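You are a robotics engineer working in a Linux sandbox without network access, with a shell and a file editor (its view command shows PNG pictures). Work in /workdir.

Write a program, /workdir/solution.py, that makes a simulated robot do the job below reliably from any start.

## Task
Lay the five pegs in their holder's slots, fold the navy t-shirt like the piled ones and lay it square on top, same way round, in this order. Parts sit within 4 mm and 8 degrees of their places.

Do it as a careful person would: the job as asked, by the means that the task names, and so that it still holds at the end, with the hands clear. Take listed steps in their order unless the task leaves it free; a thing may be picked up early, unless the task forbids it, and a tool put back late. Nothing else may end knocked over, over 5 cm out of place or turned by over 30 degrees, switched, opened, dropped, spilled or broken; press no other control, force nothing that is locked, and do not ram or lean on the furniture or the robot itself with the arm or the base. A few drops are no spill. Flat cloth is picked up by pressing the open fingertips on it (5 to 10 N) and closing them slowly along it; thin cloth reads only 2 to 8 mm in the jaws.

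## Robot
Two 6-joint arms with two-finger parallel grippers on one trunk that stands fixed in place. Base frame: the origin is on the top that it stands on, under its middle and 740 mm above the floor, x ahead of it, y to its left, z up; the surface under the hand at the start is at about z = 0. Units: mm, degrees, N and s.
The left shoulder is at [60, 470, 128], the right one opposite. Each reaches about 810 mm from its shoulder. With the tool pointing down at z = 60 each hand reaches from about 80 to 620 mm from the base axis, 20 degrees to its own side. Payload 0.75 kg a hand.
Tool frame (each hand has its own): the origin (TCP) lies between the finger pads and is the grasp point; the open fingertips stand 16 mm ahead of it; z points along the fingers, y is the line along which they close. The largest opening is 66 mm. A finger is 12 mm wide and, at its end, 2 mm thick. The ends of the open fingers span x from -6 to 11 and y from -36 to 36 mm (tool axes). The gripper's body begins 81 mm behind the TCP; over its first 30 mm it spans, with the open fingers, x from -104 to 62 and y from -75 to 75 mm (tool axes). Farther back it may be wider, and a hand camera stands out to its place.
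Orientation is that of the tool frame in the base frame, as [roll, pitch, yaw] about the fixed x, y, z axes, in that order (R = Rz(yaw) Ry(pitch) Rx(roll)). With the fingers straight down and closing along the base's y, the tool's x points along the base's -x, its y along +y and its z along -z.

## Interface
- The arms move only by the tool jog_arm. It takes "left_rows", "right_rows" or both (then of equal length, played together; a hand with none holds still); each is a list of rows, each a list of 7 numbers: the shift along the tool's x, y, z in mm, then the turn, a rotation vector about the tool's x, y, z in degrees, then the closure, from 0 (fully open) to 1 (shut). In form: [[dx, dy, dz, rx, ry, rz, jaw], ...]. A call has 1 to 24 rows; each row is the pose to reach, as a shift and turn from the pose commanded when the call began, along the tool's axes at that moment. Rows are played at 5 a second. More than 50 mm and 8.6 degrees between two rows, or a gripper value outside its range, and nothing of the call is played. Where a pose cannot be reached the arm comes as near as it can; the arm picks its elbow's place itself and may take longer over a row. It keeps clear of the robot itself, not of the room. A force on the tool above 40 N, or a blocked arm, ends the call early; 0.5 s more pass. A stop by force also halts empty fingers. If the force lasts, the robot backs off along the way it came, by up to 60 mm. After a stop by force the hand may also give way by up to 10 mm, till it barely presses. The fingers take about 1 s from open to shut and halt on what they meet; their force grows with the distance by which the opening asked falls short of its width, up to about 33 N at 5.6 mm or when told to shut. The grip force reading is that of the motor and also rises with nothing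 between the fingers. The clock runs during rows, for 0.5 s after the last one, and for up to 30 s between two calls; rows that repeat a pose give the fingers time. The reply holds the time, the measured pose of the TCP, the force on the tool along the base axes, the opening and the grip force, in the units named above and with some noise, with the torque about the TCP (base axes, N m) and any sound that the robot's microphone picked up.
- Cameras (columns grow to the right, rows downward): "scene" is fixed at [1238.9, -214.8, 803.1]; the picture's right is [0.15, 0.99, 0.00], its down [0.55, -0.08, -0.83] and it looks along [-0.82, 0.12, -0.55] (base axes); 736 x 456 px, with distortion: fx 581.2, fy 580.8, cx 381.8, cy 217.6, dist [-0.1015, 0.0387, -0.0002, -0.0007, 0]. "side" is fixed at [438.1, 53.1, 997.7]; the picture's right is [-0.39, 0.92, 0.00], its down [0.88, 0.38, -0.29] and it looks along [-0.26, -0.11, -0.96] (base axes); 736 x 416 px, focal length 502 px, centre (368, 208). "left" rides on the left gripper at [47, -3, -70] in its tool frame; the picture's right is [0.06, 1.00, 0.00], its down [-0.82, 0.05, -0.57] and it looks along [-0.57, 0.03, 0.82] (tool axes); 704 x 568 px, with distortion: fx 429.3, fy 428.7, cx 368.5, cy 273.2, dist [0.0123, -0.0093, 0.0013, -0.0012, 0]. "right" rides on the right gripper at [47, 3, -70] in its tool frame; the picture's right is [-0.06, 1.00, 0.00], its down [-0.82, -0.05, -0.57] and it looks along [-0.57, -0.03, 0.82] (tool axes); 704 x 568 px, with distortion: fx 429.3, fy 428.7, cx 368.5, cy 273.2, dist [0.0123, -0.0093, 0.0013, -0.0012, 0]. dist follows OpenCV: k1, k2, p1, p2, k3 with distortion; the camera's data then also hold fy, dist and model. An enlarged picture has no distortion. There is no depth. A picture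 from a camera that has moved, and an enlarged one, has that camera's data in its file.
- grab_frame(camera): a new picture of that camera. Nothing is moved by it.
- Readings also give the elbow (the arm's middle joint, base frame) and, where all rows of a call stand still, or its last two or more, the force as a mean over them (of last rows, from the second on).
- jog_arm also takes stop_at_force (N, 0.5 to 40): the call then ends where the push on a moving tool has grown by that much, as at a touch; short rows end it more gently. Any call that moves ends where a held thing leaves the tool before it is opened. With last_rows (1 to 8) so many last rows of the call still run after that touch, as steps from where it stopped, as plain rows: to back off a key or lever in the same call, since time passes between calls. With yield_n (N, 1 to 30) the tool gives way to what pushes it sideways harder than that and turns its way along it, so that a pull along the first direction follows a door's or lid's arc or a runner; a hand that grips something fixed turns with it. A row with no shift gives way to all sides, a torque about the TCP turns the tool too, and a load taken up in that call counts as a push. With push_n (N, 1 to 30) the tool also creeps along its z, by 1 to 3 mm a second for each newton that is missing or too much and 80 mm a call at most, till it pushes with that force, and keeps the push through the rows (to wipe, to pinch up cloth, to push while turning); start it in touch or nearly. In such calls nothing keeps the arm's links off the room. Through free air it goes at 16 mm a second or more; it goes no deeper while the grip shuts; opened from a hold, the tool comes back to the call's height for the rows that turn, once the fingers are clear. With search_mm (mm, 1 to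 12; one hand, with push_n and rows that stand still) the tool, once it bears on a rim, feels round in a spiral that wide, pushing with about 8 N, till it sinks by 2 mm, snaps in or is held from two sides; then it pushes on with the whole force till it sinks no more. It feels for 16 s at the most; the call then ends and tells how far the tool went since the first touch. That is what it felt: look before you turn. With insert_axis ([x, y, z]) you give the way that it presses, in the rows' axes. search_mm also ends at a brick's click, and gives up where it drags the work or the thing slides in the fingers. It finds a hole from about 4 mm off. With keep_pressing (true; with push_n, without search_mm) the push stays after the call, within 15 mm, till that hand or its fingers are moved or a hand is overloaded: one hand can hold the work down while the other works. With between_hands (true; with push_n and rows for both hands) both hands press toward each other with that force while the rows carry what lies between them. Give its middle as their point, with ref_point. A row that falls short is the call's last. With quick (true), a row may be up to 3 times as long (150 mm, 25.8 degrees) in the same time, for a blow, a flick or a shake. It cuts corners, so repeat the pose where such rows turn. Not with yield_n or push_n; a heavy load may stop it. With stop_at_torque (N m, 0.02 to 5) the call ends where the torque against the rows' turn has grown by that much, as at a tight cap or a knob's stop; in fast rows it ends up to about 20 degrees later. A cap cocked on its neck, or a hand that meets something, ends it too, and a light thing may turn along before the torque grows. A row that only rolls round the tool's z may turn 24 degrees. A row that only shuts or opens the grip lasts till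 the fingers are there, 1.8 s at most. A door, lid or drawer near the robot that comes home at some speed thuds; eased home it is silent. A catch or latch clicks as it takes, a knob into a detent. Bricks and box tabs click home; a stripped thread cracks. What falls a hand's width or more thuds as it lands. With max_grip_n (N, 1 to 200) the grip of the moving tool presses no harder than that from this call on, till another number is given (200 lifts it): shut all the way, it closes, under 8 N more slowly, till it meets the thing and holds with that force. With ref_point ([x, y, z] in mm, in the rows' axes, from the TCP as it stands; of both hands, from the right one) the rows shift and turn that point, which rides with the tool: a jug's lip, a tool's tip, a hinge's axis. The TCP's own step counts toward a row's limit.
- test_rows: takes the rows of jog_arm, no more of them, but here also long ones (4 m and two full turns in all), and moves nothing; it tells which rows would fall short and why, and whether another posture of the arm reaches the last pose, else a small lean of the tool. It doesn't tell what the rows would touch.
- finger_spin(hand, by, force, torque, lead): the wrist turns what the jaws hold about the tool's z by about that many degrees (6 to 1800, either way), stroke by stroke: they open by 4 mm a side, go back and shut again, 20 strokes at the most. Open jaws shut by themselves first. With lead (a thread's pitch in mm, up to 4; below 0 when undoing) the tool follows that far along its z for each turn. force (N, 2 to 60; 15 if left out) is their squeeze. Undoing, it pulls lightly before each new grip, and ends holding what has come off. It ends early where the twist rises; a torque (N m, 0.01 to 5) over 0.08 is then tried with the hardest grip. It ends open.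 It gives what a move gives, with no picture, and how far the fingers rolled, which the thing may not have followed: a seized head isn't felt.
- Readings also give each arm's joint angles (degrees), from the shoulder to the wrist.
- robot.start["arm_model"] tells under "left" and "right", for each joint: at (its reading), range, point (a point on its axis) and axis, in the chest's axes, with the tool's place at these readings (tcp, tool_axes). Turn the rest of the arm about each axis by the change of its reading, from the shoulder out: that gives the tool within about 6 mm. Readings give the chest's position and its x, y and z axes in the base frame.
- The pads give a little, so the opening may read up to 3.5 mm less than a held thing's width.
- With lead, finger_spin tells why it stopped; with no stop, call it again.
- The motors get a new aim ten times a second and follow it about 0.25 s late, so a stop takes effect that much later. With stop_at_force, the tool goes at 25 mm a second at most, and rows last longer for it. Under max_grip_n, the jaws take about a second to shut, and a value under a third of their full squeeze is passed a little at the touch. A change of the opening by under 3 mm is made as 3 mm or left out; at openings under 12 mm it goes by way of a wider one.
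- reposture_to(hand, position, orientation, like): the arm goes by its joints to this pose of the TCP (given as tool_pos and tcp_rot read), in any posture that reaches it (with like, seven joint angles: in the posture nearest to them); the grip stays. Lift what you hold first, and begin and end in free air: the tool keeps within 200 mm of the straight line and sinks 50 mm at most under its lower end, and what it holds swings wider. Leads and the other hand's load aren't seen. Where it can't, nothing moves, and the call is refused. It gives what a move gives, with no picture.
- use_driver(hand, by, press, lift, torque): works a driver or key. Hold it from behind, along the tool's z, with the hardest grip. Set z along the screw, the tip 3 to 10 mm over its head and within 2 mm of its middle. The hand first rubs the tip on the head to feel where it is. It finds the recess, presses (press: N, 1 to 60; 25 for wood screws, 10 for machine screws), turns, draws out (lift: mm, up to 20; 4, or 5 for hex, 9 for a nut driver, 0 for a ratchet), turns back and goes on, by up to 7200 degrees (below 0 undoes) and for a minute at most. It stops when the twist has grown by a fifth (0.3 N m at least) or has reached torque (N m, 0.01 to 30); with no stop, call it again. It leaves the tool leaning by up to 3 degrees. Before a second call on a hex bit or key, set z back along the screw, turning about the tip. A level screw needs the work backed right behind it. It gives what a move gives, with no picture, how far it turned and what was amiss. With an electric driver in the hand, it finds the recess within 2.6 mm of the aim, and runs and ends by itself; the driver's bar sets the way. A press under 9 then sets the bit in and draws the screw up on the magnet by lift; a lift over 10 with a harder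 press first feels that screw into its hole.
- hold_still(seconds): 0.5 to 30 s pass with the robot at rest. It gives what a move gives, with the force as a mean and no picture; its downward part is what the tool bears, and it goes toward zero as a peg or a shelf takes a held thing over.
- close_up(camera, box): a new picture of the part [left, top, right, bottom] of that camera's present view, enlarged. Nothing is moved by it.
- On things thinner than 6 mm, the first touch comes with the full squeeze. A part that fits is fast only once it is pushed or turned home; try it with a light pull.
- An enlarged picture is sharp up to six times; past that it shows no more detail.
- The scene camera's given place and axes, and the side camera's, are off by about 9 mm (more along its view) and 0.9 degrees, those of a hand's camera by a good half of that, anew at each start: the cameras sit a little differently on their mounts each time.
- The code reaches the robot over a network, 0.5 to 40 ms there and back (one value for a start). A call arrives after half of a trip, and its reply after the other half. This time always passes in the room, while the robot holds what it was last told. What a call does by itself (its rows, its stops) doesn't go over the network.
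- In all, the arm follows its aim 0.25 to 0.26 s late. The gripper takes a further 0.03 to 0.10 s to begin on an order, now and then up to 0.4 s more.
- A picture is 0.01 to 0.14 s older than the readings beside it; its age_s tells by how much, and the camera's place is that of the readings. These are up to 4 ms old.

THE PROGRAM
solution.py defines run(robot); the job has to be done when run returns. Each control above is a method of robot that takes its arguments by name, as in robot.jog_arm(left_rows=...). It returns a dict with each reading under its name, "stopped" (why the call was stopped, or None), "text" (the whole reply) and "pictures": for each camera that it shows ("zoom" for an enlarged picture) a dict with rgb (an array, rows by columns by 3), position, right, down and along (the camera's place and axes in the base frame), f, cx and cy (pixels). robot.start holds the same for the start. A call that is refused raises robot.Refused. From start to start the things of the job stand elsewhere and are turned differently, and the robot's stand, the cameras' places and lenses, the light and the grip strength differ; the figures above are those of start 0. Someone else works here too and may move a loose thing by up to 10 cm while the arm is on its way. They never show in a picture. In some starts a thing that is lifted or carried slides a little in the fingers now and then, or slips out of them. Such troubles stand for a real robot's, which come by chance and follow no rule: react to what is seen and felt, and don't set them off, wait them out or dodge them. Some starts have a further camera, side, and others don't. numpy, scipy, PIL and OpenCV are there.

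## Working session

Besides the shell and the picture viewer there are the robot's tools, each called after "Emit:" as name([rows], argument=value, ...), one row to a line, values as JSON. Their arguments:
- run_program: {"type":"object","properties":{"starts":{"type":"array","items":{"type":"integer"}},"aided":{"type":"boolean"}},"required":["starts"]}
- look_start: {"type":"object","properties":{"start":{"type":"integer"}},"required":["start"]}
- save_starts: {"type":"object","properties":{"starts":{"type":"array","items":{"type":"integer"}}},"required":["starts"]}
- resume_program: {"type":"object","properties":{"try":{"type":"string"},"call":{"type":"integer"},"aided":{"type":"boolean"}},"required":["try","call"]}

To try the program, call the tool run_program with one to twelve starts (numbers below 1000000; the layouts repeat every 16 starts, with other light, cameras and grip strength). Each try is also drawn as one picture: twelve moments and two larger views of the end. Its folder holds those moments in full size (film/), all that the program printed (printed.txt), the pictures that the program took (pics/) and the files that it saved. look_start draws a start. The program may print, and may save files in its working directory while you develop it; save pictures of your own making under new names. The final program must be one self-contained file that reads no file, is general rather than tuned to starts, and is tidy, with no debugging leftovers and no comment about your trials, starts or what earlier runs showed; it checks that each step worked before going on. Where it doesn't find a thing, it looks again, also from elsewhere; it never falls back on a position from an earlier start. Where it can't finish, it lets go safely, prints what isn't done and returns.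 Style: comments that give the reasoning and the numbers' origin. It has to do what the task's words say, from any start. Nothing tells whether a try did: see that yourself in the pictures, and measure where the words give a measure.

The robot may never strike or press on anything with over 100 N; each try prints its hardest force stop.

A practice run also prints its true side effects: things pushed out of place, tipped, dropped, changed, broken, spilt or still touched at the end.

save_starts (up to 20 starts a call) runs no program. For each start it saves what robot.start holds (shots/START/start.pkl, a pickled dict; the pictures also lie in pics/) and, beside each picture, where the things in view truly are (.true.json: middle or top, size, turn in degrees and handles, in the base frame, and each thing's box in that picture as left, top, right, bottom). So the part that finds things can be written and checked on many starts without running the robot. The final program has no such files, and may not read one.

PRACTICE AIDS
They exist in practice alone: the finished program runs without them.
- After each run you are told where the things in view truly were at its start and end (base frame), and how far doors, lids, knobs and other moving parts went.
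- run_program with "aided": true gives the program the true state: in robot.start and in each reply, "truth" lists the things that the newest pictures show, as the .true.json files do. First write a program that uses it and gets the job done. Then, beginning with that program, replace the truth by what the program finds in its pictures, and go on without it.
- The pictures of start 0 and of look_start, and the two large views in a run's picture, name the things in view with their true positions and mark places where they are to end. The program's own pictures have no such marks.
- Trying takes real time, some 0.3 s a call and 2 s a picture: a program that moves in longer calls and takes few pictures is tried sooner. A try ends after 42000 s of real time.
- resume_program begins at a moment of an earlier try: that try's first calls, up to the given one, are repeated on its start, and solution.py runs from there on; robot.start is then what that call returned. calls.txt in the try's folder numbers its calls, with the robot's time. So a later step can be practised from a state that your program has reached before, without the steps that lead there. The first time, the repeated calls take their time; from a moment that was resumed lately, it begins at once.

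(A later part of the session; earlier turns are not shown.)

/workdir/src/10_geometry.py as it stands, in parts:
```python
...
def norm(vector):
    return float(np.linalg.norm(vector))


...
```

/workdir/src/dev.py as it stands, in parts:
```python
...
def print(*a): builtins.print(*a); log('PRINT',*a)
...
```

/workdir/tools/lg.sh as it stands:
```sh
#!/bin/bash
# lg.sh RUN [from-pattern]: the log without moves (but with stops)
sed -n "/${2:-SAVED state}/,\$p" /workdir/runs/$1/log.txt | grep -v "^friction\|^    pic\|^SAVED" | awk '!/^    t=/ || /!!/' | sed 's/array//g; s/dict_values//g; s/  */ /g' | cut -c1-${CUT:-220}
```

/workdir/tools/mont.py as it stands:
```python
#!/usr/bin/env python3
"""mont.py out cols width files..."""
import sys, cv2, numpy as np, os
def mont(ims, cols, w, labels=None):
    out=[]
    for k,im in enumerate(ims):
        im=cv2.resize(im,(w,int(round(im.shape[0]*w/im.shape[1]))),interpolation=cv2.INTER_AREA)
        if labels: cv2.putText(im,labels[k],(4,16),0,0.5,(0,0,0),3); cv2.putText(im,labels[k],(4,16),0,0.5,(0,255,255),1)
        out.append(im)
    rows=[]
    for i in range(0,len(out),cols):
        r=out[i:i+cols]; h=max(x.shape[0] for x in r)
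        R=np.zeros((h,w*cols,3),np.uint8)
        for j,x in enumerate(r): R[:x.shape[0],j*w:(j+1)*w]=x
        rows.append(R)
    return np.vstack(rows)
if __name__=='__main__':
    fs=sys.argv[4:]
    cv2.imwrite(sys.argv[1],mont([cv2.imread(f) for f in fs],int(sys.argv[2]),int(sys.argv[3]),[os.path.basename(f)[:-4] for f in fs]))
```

View /workdir/runs/064_start17/film.png

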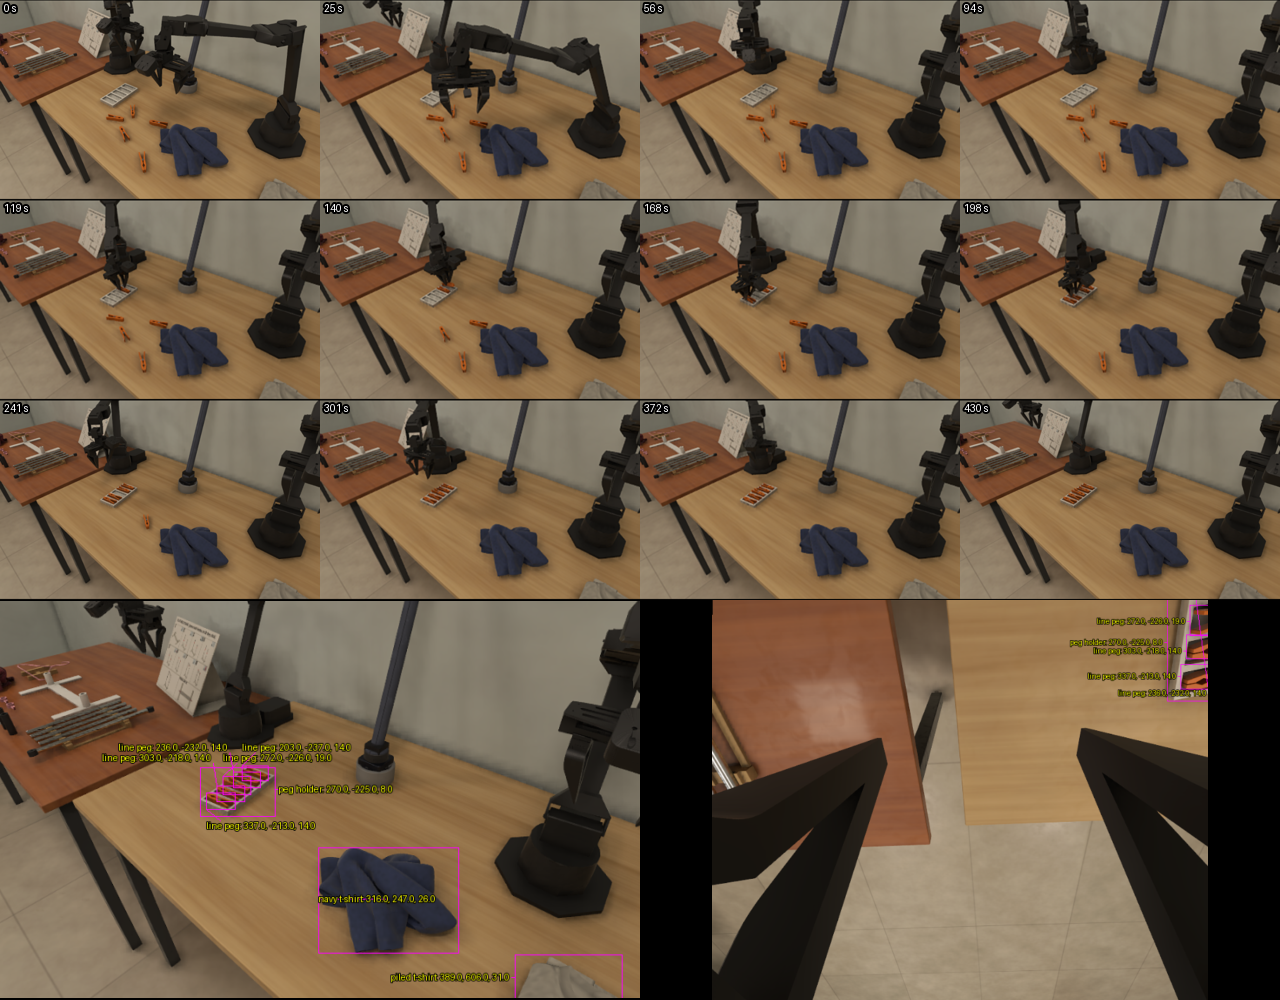

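```bash
cd /workdir && L=runs/064_start17/log.txt; n=$(grep -n "^peg " $L | sed -n 6p | cut -d: -f1); sed -n "$((n)),\$p" $L | sed 's/  */ /g' | cut -c1-170 | head -150
```

```text
peg [321. 21.6 0. ] 51 right (1.2857941294897024, 50.607804131651655, 0, 0)
 t=243.0 w=295 #152 n=1 r tip=[ 280.2 -299.7 152.6] miss=[0.8 1. 1.3] F=[ 2.4 2.7 -0.1] w=66.0
 t=245.7 w=297 #153 n=11 r tip=[302.3 0.5 66.1] miss=[1.3 3.2 3.8] F=[2.4 2.7 2.2] w=66.0
 pic 154 right
 sighted [320.5 19.4 0. ] 50.3 ('err', array([-1.5, -0.6]), -0.7)
 t=246.7 w=298 #155 n=2 r tip=[317.2 13. 26.2] miss=[ 0.5 -1.8 0.7] F=[-2.7 -5.7 -1.1] w=31.7
 t=247.5 w=299 #156 n=1 r tip=[317.2 15.1 25.2] miss=[ 0.6 0.2 -0.3] F=[-3. -5.8 -0.3] w=31.7
 t=248.4 w=300 #157 n=2 r tip=[317.8 14.7 8.2] miss=[ 1.1 -0.1 0.7] F=[0.9 1. 1.1] w=31.7
 t=249.6 w=301 #158 n=1 r tip=[317.8 15.3 8. ] miss=[1.2 0.5 0.5] F=[3.9 6.5 1.8] w=18.9
 t=250.6 w=302 #159 n=2 r tip=[317.6 15.3 43.3] miss=[ 1. 0.5 -4.2] F=[ 1.2 0.8 -2.7] w=18.9
 pic 160 right
 in hand 0.87 0.99 [0.4 0.1 0.9] [-0. 0.4 0.9]
 t=253.8 w=307 #161 n=13 r tip=[ 275.2 -260.5 60.8] miss=[ 2.3 2.1 -0.5] F=[ 2.4 2.1 -0.9] w=18.9
 pic 162 right
 in hand 0.83 0.93 [ 0. 0. -0.1] [-0. -1.3 -0. ]
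 holder [ 0.2 -0.1 -0.1] [0.1 0. 0.2]
 t=255.4 w=309 #163 n=4 r tip=[ 267.5 -226.9 31.6] miss=[-0.4 1. -0.7] F=[-1.5 -2.6 0.9] w=18.9
 t=256.5 w=311 #164 n=3 r tip=[ 269.4 -222.8 24.4] miss=[1.4 5.1 2.6] F=[-0.1 1.7 7.8] w=18.9
 dip [-5.3 -2.1 -1.6] 2.6
 t=257.5 w=313 #165 n=2 r tip=[ 271. -229.8 24.2] miss=[2. 4. 2.4] F=[2.1 3.6 2.7] w=18.7
 t=258.7 w=314 #166 n=1 r tip=[ 269.9 -233.4 22.1] miss=[1. 0.5 0.4] F=[2. 1.7 0.4] w=27.7
 t=259.8 w=315 #167 n=3 r tip=[ 271.1 -233.2 55.1] miss=[2.1 0.6 0.1] F=[ 0.6 -0.7 -2.9] w=27.7
 t=261.6 w=316 #168 n=6 r tip=[ 282.5 -298. 150.2] miss=[ 2.9 2.5 -1.1] F=[0.9 2.1 0. ] w=66.0
 pic 169 right
 t=265.4 w=320 #170 n=16 r tip=[ 194.2 -235. 151.8] miss=[2.3 2.4 0.5] F=[1.4 2.8 1. ] w=66.0
 pic 171 right
 slot 0 0.83 [38.5 -1.6 -1.4] [-37.5 -1.6 -0.4]
 slot 1 0.86 [38.5 -1.3 -2.3] [-37.3 0.8 2.6]
 slot 2 0.83 [-39.4 -0.9 9.2] [36. -1.9 -0.8]
 slot 3 0.85 [-39.7 0.8 2.1] [36.3 0.1 2.4]
 slot 4 0.86 [-39.3 0.1 1.9] [36.7 -0.5 1.4]
filled [np.True_, np.True_, np.False_, np.True_, np.True_] [ 267.4 -225.2 0. ] 99.0 TRUE 1,-68,z14,t0 -1,-1,z19,t7 -1,68,z14,t0 -1,34,z14,t0 1,-33,z14,t0
 t=271.5 w=327 #172 n=24 r tip=[ 327.3 -215.4 150.1] miss=[ 1.8 0.5 -1.2] F=[-3. -1.9 -0.7] w=66.0
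 t=273.0 w=328 #173 n=5 r tip=[ 343.2 -213.3 150.7] miss=[ 0.3 -0.3 -0.6] F=[-0.4 -1.1 -0.8] w=66.0
 pic 174 right
 slot 0 0.85 [38.2 -0.7 0. ] [-37.8 -0.3 1.6]
 slot 1 0.88 [38.6 -0.2 -0.3] [-37.3 0.6 2.5]
 slot 2 0.86 [-39.5 -0.9 9.6] [35.9 -1.7 -0.2]
 slot 3 0.87 [-39.3 0.8 1.4] [36.7 -0. 1.7]
 slot 4 0.88 [-39.1 0.1 1.6] [36.9 -0.6 1.3]
filled [np.True_, np.True_, np.False_, np.True_, np.True_] [ 267.4 -225.2 0. ] 99.0 TRUE 1,-68,z14,t0 -1,-1,z19,t7 -1,68,z14,t0 -1,34,z14,t0 1,-33,z14,t0
 t=279.4 w=334 #175 n=24 r tip=[ 291.1 -172. 150.2] miss=[ 1.3 2.7 -1.1] F=[3.6 2.5 0.8] w=66.0
 t=283.3 w=337 #176 n=17 r tip=[ 257.3 -148.8 149.9] miss=[ 2.1 0.9 -1.4] F=[ 1. 1.9 -0.2] w=66.0
 pic 177 right
 slot 0 0.83 [38.4 -0.7 0.4] [-37.6 -0.6 1.2]
 slot 1 0.85 [39. -0.4 0.2] [-37. 0.6 1.7]
 slot 2 0.85 [-39.6 -0.9 9.6] [35.8 -1.8 0. ]
 slot 3 0.87 [-39.2 0.8 1.1] [36.8 0.3 1.5]
 slot 4 0.88 [-38.9 0.4 1.5] [37.1 -0.7 1.3]
filled [np.True_, np.True_, np.False_, np.True_, np.True_] [ 267.4 -225.2 0. ] 99.0 TRUE 1,-68,z14,t0 -1,-1,z19,t7 -1,68,z14,t0 -1,34,z14,t0 1,-33,z14,t0
 pic 178 scene
peg [ 269.1 -226.6 10.5] 102 right (2.3068939736350673, 101.61029669527892, 0, 0)
 t=286.8 w=344 #179 n=1 r tip=[ 256.9 -149. 150.5] miss=[ 1.8 0.7 -0.8] F=[2.3 3.8 0.3] w=66.0
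 t=292.1 w=348 #180 n=24 r tip=[ 276.4 -247.8 132.6] miss=[2.5 1.3 1. ] F=[1.8 3.1 1. ] w=66.0
 t=293.7 w=349 #181 n=5 r tip=[ 278.9 -254.4 75.9] miss=[3.4 3.1 3.1] F=[1.9 0.2 1.6] w=66.0
 pic 182 right
PRINT Pegs: a peg is no longer where it was
 t=294.7 w=352 #183 n=1 l tip=[270.1 499.9 299.3] miss=[ 0.1 -0.1 -0.7] F=[2.5 0.8 3.1] w=66.0
 t=295.6 w=352 #184 n=2 r tip=[ 277.3 -254.4 132.9] miss=[1.8 3.1 2.9] F=[-0.2 0. -2.2] w=66.0
 t=297.2 w=354 #185 n=5 r tip=[ 283. -297.5 153.1] miss=[3.6 3.3 1.8] F=[2.9 1.7 0.5] w=66.0
 pic 186 right
 t=301.0 w=357 #187 n=16 r tip=[ 343.4 -213.6 149.9] miss=[ 0.6 -0.4 -1.4] F=[-0.9 -1.1 -2.1] w=66.0
 pic 188 right
 slot 0 0.84 [38. -0.7 0.9] [-37.9 -0.8 4.3]
 slot 1 0.89 [38.9 -0.7 1.7] [-37.1 0.7 1.5]
 slot 2 0.9 [-39.5 -1. 9.7] [36. -2.1 0.7]
 slot 3 0.9 [-39.1 1.1 0.5] [36.9 1.1 -0.3]
 slot 4 0.89 [-39. 0.5 1.1] [36.9 0.5 -0.4]
filled [np.False_, np.True_, np.False_, np.True_, np.True_] [ 267.2 -225.2 0. ] 99.1 TRUE 1,-68,z14,t0 -1,-1,z19,t7 -1,68,z14,t0 -1,34,z14,t0 1,-33,z14,t0
 t=307.0 w=363 #189 n=24 r tip=[ 206.5 -234.4 152.3] miss=[2.7 0.9 1. ] F=[2. 3.1 0.6] w=66.0
 t=308.4 w=364 #190 n=4 r tip=[ 194.7 -236. 152.5] miss=[3.1 1.3 1.2] F=[1.2 1.7 0. ] w=66.0
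 pic 191 right
 slot 0 0.85 [38.2 -0.7 0.2] [-37.8 -0.3 1.7]
 slot 1 0.88 [38.7 -0.3 -0.2] [-37.2 0.6 2.2]
 slot 2 0.86 [-39.5 -0.9 9.6] [35.8 -1.7 -0.2]
 slot 3 0.87 [-39.3 0.8 1.2] [36.7 -0. 1.6]
 slot 4 0.88 [-39.1 0.1 1.7] [36.9 -0.7 1. ]
filled [np.True_, np.True_, np.False_, np.True_, np.True_] [ 267.2 -225.2 0. ] 99.1 TRUE 1,-68,z14,t0 -1,-1,z19,t7 -1,68,z14,t0 -1,34,z14,t0 1,-33,z14,t0
 t=313.1 w=369 #192 n=16 r tip=[ 255.2 -150.4 151.6] miss=[ 0.1 -0.7 0.3] F=[-1. -2.5 -1.4] w=66.0
 pic 193 right
 slot 0 0.83 [38.4 -0.7 0.5] [-37.6 -0.5 1.4]
 slot 1 0.85 [38.9 -0.4 0.6] [-37.1 0.5 1.4]
 slot 2 0.85 [-39.6 -1. 9.6] [35.7 -1.9 -0. ]
 slot 3 0.87 [-39.1 0.9 1.1] [36.9 0.3 1.4]
 slot 4 0.88 [-38.9 0.3 1.5] [37. -0.4 0.9]
filled [np.True_, np.True_, np.False_, np.True_, np.True_] [ 267.2 -225.2 0. ] 99.1 TRUE 1,-68,z14,t0 -1,-1,z19,t7 -1,68,z14,t0 -1,34,z14,t0 1,-33,z14,t0
 pic 194 scene
peg [ 268.7 -226.2 10.5] 95 right (2.1409065914773864, 95.08262558969213, 0, 0)
 t=316.9 w=375 #195 n=1 r tip=[ 255.5 -150.1 152. ] miss=[ 0.3 -0.4 0.7] F=[ 0.8 1.7 -0.6] w=66.0
 t=322.2 w=379 #196 n=24 r tip=[ 273.4 -252.4 132.6] miss=[2.6 0.8 1.8] F=[1.7 3.4 0.3] w=66.0
 t=323.5 w=381 #197 n=4 r tip=[ 273.8 -256.1 77.1] miss=[2.3 1.4 4.3] F=[0. 0.5 1.3] w=66.0
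 pic 198 right
PRINT Pegs: a peg is no longer where it was
 t=324.6 w=382 #199 n=1 l tip=[270.8 499.8 299.1] miss=[ 0.8 -0.2 -0.9] F=[-2.4 -1.6 -2.6] w=66.0
 t=325.6 w=383 #200 n=2 r tip=[ 271.8 -258.7 131.5] miss=[ 0.4 -1.1 1.5] F=[-1.1 0.7 -2. ] w=66.0
 t=327.1 w=384 #201 n=5 r tip=[ 281.3 -299.9 151.9] miss=[2.1 0.9 0.6] F=[1.8 1.5 0.4] w=66.0
 pic 202 right
 t=330.9 w=388 #203 n=16 r tip=[ 194.4 -234.9 151.2] miss=[ 2.5 2.3 -0.1] F=[ 0.9 2.2 -0.1] w=66.0
 pic 204 right
 slot 0 0.84 [38.6 -1.5 -1.3] [-37.4 -1.8 -0.6]
 slot 1 0.86 [38.5 -1.2 -2.3] [-37.3 0.8 2.4]
 slot 2 0.83 [-39.3 -0.9 9.1] [36. -2. -1.]
 slot 3 0.85 [-39.7 0.8 2.2] [36.3 0.2 2.4]
 slot 4 0.86 [-39.3 0.1 2.3] [36.7 -0.5 1.6]
filled [np.True_, np.True_, np.False_, np.True_, np.True_] [ 267.4 -225.2 0. ] 99.1 TRUE 1,-68,z14,t0 -1,-1,z19,t7 -1,68,z14,t0 -1,34,z14,t0 1,-33,z14,t0
 t=336.9 w=394 #205 n=24 r tip=[ 332.1 -214.8 150.1] miss=[ 1.3 0.2 -1.2] F=[-2.9 -2.3 -1.1] w=66.0
 t=338.2 w=395 #206 n=4 r tip=[ 342.4 -213.4 150.9] miss=[-0.5 -0.2 -0.4] F=[-2.3 -1.6 -1.5] w=66.0
 pic 207 right
 slot 0 0.85 [38.3 -0.6 0.1] [-37.7 -0.3 1.4]
 slot 1 0.88 [38.6 -0.3 -0.2] [-37.3 0.7 2.2]
 slot 2 0.86 [-39.5 -0.8 9.5] [35.9 -1.7 -0.2]
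 slot 3 0.87 [-39.2 0.7 1.5] [36.8 0.1 1.4]
 slot 4 0.88 [-39.1 0.1 1.8] [36.9 -0.5 1.3]
filled [np.True_, np.True_, np.False_, np.True_, np.True_] [ 267.4 -225.2 0. ] 99.1 TRUE 1,-68,z14,t0 -1,-1,z19,t7 -1,68,z14,t0 -1,34,z14,t0 1,-33,z14,t0
 t=344.6 w=401 #208 n=24 r tip=[ 291.3 -172. 150.4] miss=[ 1.4 2.7 -0.9] F=[ 3.1 2.7 -0.9] w=66.0
 t=348.5 w=404 #209 n=17 r tip=[ 257.6 -147.6 148.8] miss=[ 2.3 2. -2.5] F=[1.6 3.9 0. ] w=66.0
 pic 210 right
 slot 0 0.83 [38.5 -0.7 0.4] [-37.5 -0.6 1.1]
 slot 1 0.85 [38.9 -0.5 -0. ] [-37.1 0.7 1.8]
 slot 2 0.85 [-39.6 -0.9 9.4] [35.8 -1.9 0.2]
 slot 3 0.87 [-39.1 0.8 1.2] [36.9 0.3 1.4]
 slot 4 0.88 [-38.9 0.3 1.6] [37.1 -0.7 1.2]
filled [np.True_, np.True_, np.False_, np.True_, np.True_] [ 267.4 -225.2 0. ] 99.1 TRUE 1,-68,z14,t0 -1,-1,z19,t7 -1,68,z14,t0 -1,34,z14,t0 1,-33,z14,t0
 pic 211 scene
peg [ 269.1 -226.7 10.5] 102 right (2.3138965098441107, 101.88870800921366, 0, 0)
 t=352.2 w=411 #212 n=1 r tip=[ 256.7 -148.5 150.8] miss=[ 1.3 1.2 -0.5] F=[1.8 4.4 0.5] w=66.0
 t=357.5 w=415 #213 n=24 r tip=[ 275.6 -249.2 132.6] miss=[ 1.6 -0. 1. ] F=[2.4 2.8 0.4] w=66.0
 t=359.0 w=416 #214 n=5 r tip=[ 278.5 -254.7 76.6] miss=[2.9 2.8 3.8] F=[-0.2 -0.8 1.3] w=66.0
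 pic 215 right
PRINT Pegs: a peg is no longer where it was
 t=360.1 w=417 #216 n=1 l tip=[269.6 499.4 299.5] miss=[-0.4 -0.6 -0.5] F=[ 2.5 -0.6 3.1] w=66.0
 t=361.0 w=418 #217 n=2 r tip=[ 277.9 -256.7 130.5] miss=[2.3 0.8 0.5] F=[ 0.3 -0.3 -2.3] w=66.0
 t=362.5 w=420 #218 n=5 r tip=[ 282.1 -297.7 151.4] miss=[2.7 3. 0.1] F=[2.1 1.1 0.5] w=66.0
 pic 219 right
 t=366.3 w=423 #220 n=16 r tip=[ 343.2 -213.4 150.5] miss=[ 0.5 -0.4 -0.8] F=[0.3 0.4 0.4] w=66.0
 pic 221 right
 slot 0 0.84 [38. -0.7 0.6] [-37.9 -0.8 4.3]
 slot 1 0.89 [38.9 -0.6 1.1] [-37.1 0.7 1.7]
 slot 2 0.9 [-39.5 -0.8 9.7] [35.9 -1.9 0.4]
 slot 3 0.9 [-39.1 1.2 0.4] [36.9 1.1 -0.4]
 slot 4 0.9 [-39.1 0.5 1.2] [36.9 0.6 -0.4]
filled [np.False_, np.True_, np.False_, np.True_, np.True_] [ 267.2 -225.1 0. ] 99.1 TRUE 1,-68,z14,t0 -1,-1,z19,t7 -1,68,z14,t0 -1,34,z14,t0 1,-33,z14,t0
 t=372.4 w=429 #222 n=24 r tip=[ 210.4 -232.7 152.2] miss=[1.4 1.7 0.9] F=[ 1.4 2.4 -0.2] w=66.0
 t=373.9 w=431 #223 n=5 r tip=[ 193.8 -235. 152.9] miss=[2.1 2.1 1.6] F=[1.2 2.2 1.9] w=66.0
 pic 224 right
 slot 0 0.85 [38.3 -0.7 -0.1] [-37.7 -0.2 1.5]
 slot 1 0.88 [38.7 -0.2 0.4] [-37.2 0.6 1.5]
 slot 2 0.86 [-39.5 -0.9 9.6] [35.9 -1.6 -0.3]
 slot 3 0.87 [-39.3 0.7 1.7] [36.7 0.1 1.3]
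 slot 4 0.88 [-39.1 0.1 1.8] [36.9 -0.6 1.1]
```

```bash
cd /workdir && cat tools/pic.py | head -30; cat tools/lib.py; python3 tools/pic.py 064_start17 3 640 162 182 198
```

```text
#!/usr/bin/env python3
"""pic.py run cols width call... : montage of the pictures taken at these call numbers (a-b ranges allowed)"""
import sys, glob, re, cv2
sys.path.insert(0,'/workdir/tools')
from mont import mont
def pics(run):
    d=f'/workdir/runs/{run}'
    calls=[int(l.split()[1]) for l in open(d+'/log.txt') if l.strip().startswith('pic ')]
    fs=[f for f in sorted(glob.glob(d+'/pics/*.png'),key=lambda f:int(f.split('/')[-1].split('_')[0])) if not f.split('/')[-1].startswith('000')]
    return dict(zip(calls,fs[-len(calls):] if len(fs)>len(calls) else fs))
if __name__=='__main__':
    P=pics(sys.argv[1]); want=[]
    for a in sys.argv[4:]:
        lo,_,hi=a.partition('-'); want+=[c for c in P if int(lo)<=c<=int(hi or lo)]
    cv2.imwrite('/workdir/v/m.png',mont([cv2.imread(P[c]) for c in want],int(sys.argv[2]),int(sys.argv[3]),[str(c) for c in want])); print(want)
import sys, glob, pickle, json, time, os
sys.path.insert(0,'/workdir/tools')
from mont import mont
exec(''.join(open(f).read() for f in sorted(glob.glob('/workdir/src/[0-8]*.py'))))
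np.set_printoptions(precision=1,suppress=True,linewidth=200)
log=print
_d=open('/workdir/src/dev.py').read(); exec(_d[_d.index('def chart_picture'):_d.index('def log_chart')])
def log_chart(*a): pass
class Run:
    def __init__(s,d,state='state'):
        s.d=f'/workdir/runs/{d}'; s.st=pickle.load(open(f'{s.d}/{state}.pkl' if '/' not in state else f'/workdir/runs/{state}.pkl','rb')); start=pickle.load(open('/workdir/shots/0/start.pkl','rb')); s.cams={}
        for n,c in s.st['cams'].items():
            arm=None
            if n!='scene': arm=Arm(n,start); arm.__dict__.update(s.st['arms'][n])
            cam=s.cams[n]=Camera(n,arm); cam.errors[:]=c['errors']; cam.wood_samples=c['wood_samples']; cam.fingers=c['fingers']
    def files(s,cam=''): return sorted(glob.glob(f'{s.d}/pics/*{cam}.png'))
    def view(s,n):
        f=n if isinstance(n,str) else glob.glob(f'{s.d}/pics/{n:03d}_*.png')[0]
        p=json.load(open(f[:-4]+'.json')); p['rgb']=cv2.imread(f)[...,::-1].copy(); return View(s.cams[os.path.basename(f)[:-4].split('_')[1]],p)
def rectify(v,pose,z,half=(60,100),res=6):
    g=np.stack(np.meshgrid(np.arange(-half[1],half[1],1/res),np.arange(-half[0],half[0],1/res)),-1)[...,::-1]
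    return v.sample(v.rgb[...,::-1],carry(pose,at_height(g,z))).clip(0,255).astype('u1')
[162, 182, 198]
```

View /workdir/v/m.png

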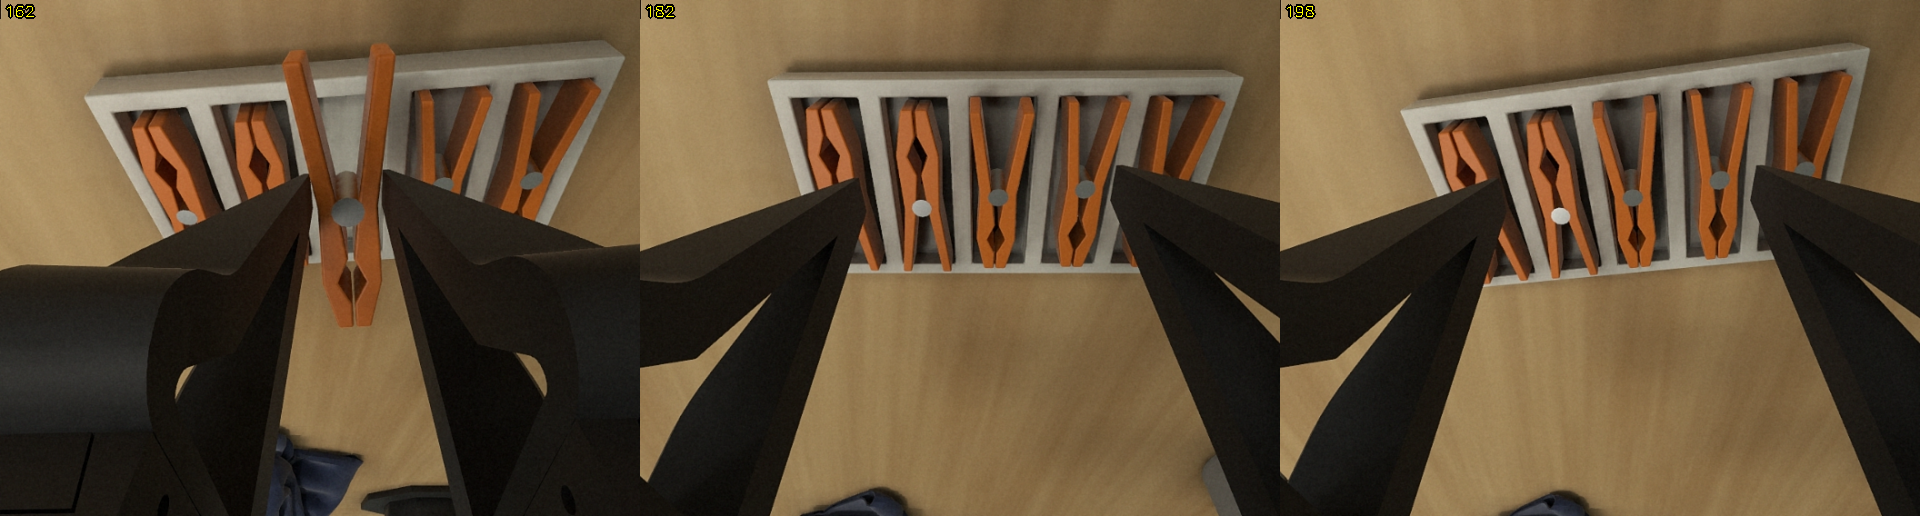

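```bash
cd /workdir && for f in runs/*/log.txt; do grep -B1 "^  dip" $f | grep -v "^--" | paste - - | sed -E "s/.*F=\[([^]]*)\].*dip/\1 |/" | sed "s|^|$(dirname $f | cut -c6-) |"; done > /tmp/dips.txt; wc -l /tmp/dips.txt; python3 - <<'E'
import re,numpy as np
R=[]
for l in open('/tmp/dips.txt'):
    n=l.split()[0]
    v=[float(x) for x in re.findall(r'-?\d+\.\d*',l[len(n):])]
    if len(v)==7: R.append((n,v))
A=np.array([v for n,v in R]); print(len(A)); np.set_printoptions(precision=1,suppress=True)
print(np.percentile(A,[1,5,50,95,99],axis=0))
for n,v in R:
    if np.linalg.norm(v[3:6])>3.8 or v[6]>2: print(n,v, round(np.linalg.norm(v[3:6]),1))
E
```

```text
161 /tmp/dips.txt
161
[[-2.1 -2.6  0.7 -5.  -2.1 -7.4 -1.8]
 [-1.4 -1.2  0.9 -3.2 -1.6 -3.9 -1.5]
 [ 0.2  0.1  2.7 -0.2  0.2 -0.2  0.2]
 [ 1.2  1.4  9.2  1.8  1.9  1.3  3.8]
 [ 1.9  1.6 16.1  2.7  2.6  1.6  7.2]]
012_start1 [-1.4, -0.9, 15.1, -4.4, -1.8, -2.4, 3.3] 5.3
012_start1 [-0.8, 0.4, 9.2, -3.2, -1.6, -2.8, 3.4] 4.5
013_start13 [-0.3, 1.4, 8.2, 2.3, 1.6, -4.0, 4.4] 4.9
013_start13 [-0.5, 0.2, 6.4, 1.1, 2.3, -2.5, 2.6] 3.6
013_start2 [-1.1, -0.5, 9.0, -0.7, 2.6, -7.5, 7.4] 8.0
013_start2 [-1.8, -1.7, 11.4, -4.8, 2.2, -4.2, 5.9] 6.7
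013_start4 [1.2, 0.4, 1.0, -0.5, 3.5, -7.3, 7.0] 8.1
013_start4 [-0.6, -1.6, 7.0, -2.5, 2.6, -4.2, 4.6] 5.5
013_start5 [0.6, 0.1, 7.8, -3.2, 1.3, -3.2, 3.8] 4.7
013_start9 [0.5, 0.8, 7.1, -2.6, -0.6, -1.7, 2.2] 3.2
038_start10 [-1.4, -0.1, 8.2, -0.6, -3.2, -2.7, 2.8] 4.2
039_start12 [0.1, -0.6, 7.4, -0.6, -0.6, -4.0, 3.7] 4.1
039_start12 [0.5, -0.4, 6.6, -1.3, -1.3, -3.6, 3.6] 4.0
054_start12 [-0.2, -0.4, 5.9, -1.3, -0.8, -3.8, 3.6] 4.1
054_start12 [-1.1, 1.6, 8.0, -4.8, -2.2, -2.4, 3.2] 5.8
054_start12 [-0.4, 1.6, 6.8, -3.7, -1.9, -2.0, 2.7] 4.6
054_start12 [-4.2, -4.7, 23.3, -5.7, -1.9, -8.1, 9.2] 10.1
054_start12 [-1.4, -3.3, 17.7, -1.6, -1.2, -3.6, 3.9] 4.1
054_start4 [0.2, -2.0, 7.0, -3.2, 1.3, -3.2, 3.7] 4.7
054_start4 [0.2, -0.3, 5.4, -1.3, 1.5, -3.1, 3.3] 3.7
055_start12 [0.1, -1.1, 6.3, -0.6, -1.3, -3.5, 3.3] 3.8
055_start4 [0.3, -0.9, 6.8, -2.5, 1.5, -3.4, 3.8] 4.5
055_start4 [-0.6, -0.7, 7.2, -0.8, 1.9, -3.3, 3.4] 3.9
062_start12 [-0.4, -0.8, 7.0, 0.2, -0.9, -3.9, 3.7] 4.0
062_start12 [0.2, -0.3, 5.5, -2.4, -1.9, -2.2, 2.2] 3.8
062_start12 [-0.2, 0.9, 7.5, -4.0, -0.9, -2.8, 3.5] 5.0
064_start16 [-0.4, -1.0, 12.5, -2.4, -0.3, -1.8, 2.2] 3.0
064_start17 [0.2, -0.2, 5.8, -0.7, -2.1, -2.5, 2.4] 3.3
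064_start17 [-0.1, 1.7, 7.8, -5.3, -2.1, -1.6, 2.6] 5.9
064_start18 [-0.4, -2.2, 9.2, -3.1, 1.9, -5.1, 5.6] 6.3
```

```bash
cd /workdir && CUT=200 tools/lg.sh 064_start16 "DONE sides" | head -70; ls runs/064_start16/chart_* | tr '\n' ' ' | sed 's|runs/064_start16/chart_||g'; cat tools/crop.py
```

```text
==== DONE sides t 617.5 w 4817
 pinch [('left', 1.5, ([91.9, 60.4, 6.8]), ([ 4. , -5.3]), 28), ('right', 2.7, ([ 94.4, -83.7, 5. ]), ([2.3, 4.6]), 28)]
 held ([([-460.4, 70. ]), ([-460.6, -74.1])])
CHECK [530. -1.9] 3.6 [10.5 17.7 24.2 45.6] TRUE [[514, -68, 41], [270, -102, 2], [440, -31, 22], [447, 32, 18]] [542, -8, 2] 0.31 top 48.0
PRINT Shirt: the shirt is not folded square
==== DONE bad t 650.9 w 5181
 slide holder [ 318.3 -393.4] -0.2 -8 TRUE (322,-393,180)
==== DONE room t 658.0 w 5187
 corner right [ 317.8 -126.7] [ 308.3 -124.9] TRUE [[514, -68, 41], [270, -102, 2], [440, -31, 22], [447, 32, 18]] [542, -8, 2] 0.31 top 48.0
 pinch [('right', 5.1, ([ 309.1, -109.4, 4.8]), ([3.1, 4.6]), 24)]
 corner left [330. -10.] [352. -95.2] TRUE [[307, -354, 82], [311, -331, 307], [405, -183, 33], [397, -133, 5]] [386, -111, 17] 0.18 top 349.0
 corner left [352. -95.2] [351. -95.] TRUE [[307, -355, 82], [310, -331, 307], [405, -183, 33], [397, -133, 5]] [386, -111, 17] 0.18 top 349.0
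 pinch [('left', 4.5, ([ 343.6, -122.3, 4.3]), ([ 1.6, -6.3]), 24)]
 chord 389.7082979520191
 corner right [330. 10.] [353.2 83.2] TRUE [[326, 143, 2], [355, 80, 2], [301, 370, 125], [364, 339, 127]] [344, 346, 318] 0.18 top 347.0
 corner right [353.2 83.2] [430. 323.] TRUE [[326, 143, 2], [355, 80, 2], [301, 370, 125], [364, 339, 127]] [344, 346, 318] 0.18 top 347.0
 corner right [430. 323.] [426. 329.] TRUE [[326, 143, 2], [355, 80, 2], [301, 370, 125], [364, 339, 127]] [343, 346, 318] 0.18 top 347.0
PRINT Shirt: the right hand cannot reach the shirt
==== DONE bad t 737.4 w 6950
 slide holder [ 318.2 -393.4] -0.2 -8 TRUE (322,-393,180)
==== DONE room t 744.4 w 6956
 corner right [ 354.9 -142.7] [ 354.6 -140.7] TRUE [[338, -91, 2], [354, -144, 6], [261, 81, 1], [325, 91, 1]] [375, 203, 10] 0.25 top 74.0
 pinch [('right', 3.3, ([ 373.6, -121.1, 5.9]), ([3.6, 2.9]), 24)]
 corner left [330. -10.] [412.6 -59.4] TRUE [[310, -375, 29], [320, -338, 321], [288, -212, 11], [285, -59, 3]] [416, -62, 14] 0.25 top 344.0
 corner left [412.6 -59.4] [411.6 -59.4] TRUE [[310, -375, 29], [320, -338, 321], [288, -212, 11], [285, -59, 3]] [416, -62, 14] 0.25 top 344.0
 pinch [('left', 5.1, ([403.9, -78.4, 5.7]), ([ 3.9, -2.4]), 24)]
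 chord 419.1946929286408
 span 480.1919913900776 ([27.303167690931833, 20.50484091899057])
HANG 152 [ 133.8 -123.7] TRUE [[260, -121, 133], [246, -248, 405], [228, 78, 235], [285, 253, 256]] [257, 248, 424] 0.14 top 442.0
 loose end 386.2857142857143 -123.14285714285714 TRUE [[385, -130, 2], [165, -258, 37], [257, 73, 1], [310, 258, 4]] [174, 262, 56] 0.48 top 74.0
PRINT Shirt: the shirt hangs rolled up
==== DONE bad t 819.3 w 7828
 slide holder [ 318. -393.4] -0.1 46 TRUE (322,-393,180)
 stroke 1 [ 316.5 -337.4] 3
 slide holder [ 316.7 -335.2] 2.7 5 TRUE (320,-334,-178)
 slot 0 0.88 [37.5 0.6 1.1] [-38.5 2.7 2.9]
 slot 1 0.87 [-37. -0.1 1.7] [39. 1.9 0.8]
 slot 2 0.86 [-37.4 -1.2 1.8] [38.6 -2.1 1.1]
 slot 3 0.85 [37.1 -0.4 -0.8] [-38.7 -4.5 3. ]
 slot 4 0.82 [-37.8 -0.3 -0.1] [38.1 3.3 -1.2]
filled [np.True_, np.True_, np.True_, np.True_, np.True_] [ 316.6 -335.3 0. ] 2.7 TRUE 0,-68,z14,t0 -1,33,z14,t0 0,67,z14,t0 0,-31,z14,t0 0,2,z14,t0
PRINT Not done: folding and stacking the shirt
178_01.jpg 189_02.jpg 193_03.jpg 203_04.jpg 206_05.jpg 214_06.jpg 216_07.jpg 225_08.jpg 231_09.jpg 241_10.jpg 249_11.jpg 251_12.jpg 255_13.jpg 263_14.jpg 265_15.jpg 270_16.jpg 278_17.jpg 280_18.jpg 284_19.jpg 292_20.jpg 298_21.jpg 313_22.jpg 321_23.jpg 345_24.jpg 363_25.jpg 373_26.jpg 381_27.jpg 387_28.jpg 397_29.jpg 400_30.jpg 412_31.jpg 415_32.jpg 418_33.jpg 427_34.jpg 433_35.jpg 443_36.jpg 446_37.jpg 454_38.jpg 456_39.jpg 465_40.jpg #!/usr/bin/env python3
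"""crop.py cols width x0 x1 y0 y1 charts... : crops of chart jpgs (mm)"""
import sys,cv2,os
sys.path.insert(0,'/workdir/tools')
from mont import mont
cols,w,x0,x1,y0,y1=map(int,sys.argv[1:7]); fs=sys.argv[7:]
ims=[cv2.resize(cv2.imread(f)[(x0-30)//2:(x1-30)//2,(y0+640)//2:(y1+640)//2],None,fx=3,fy=3,interpolation=cv2.INTER_CUBIC) for f in fs]
cv2.imwrite('/workdir/v/m.png',mont(ims,cols,w,[f.split('/')[-2][:3]+f.split('/')[-2][9:]+' '+os.path.basename(f)[6:-4] for f in fs]))
```

```bash
cd /workdir && python3 tools/crop.py 4 480 30 680 -400 450 runs/064_start16/chart_{292_20,298_21,313_22,321_23,345_24,363_25,373_26,381_27,387_28,397_29,400_30,412_31,415_32,418_33,427_34,433_35}.jpg
```

```text
(no output)
```

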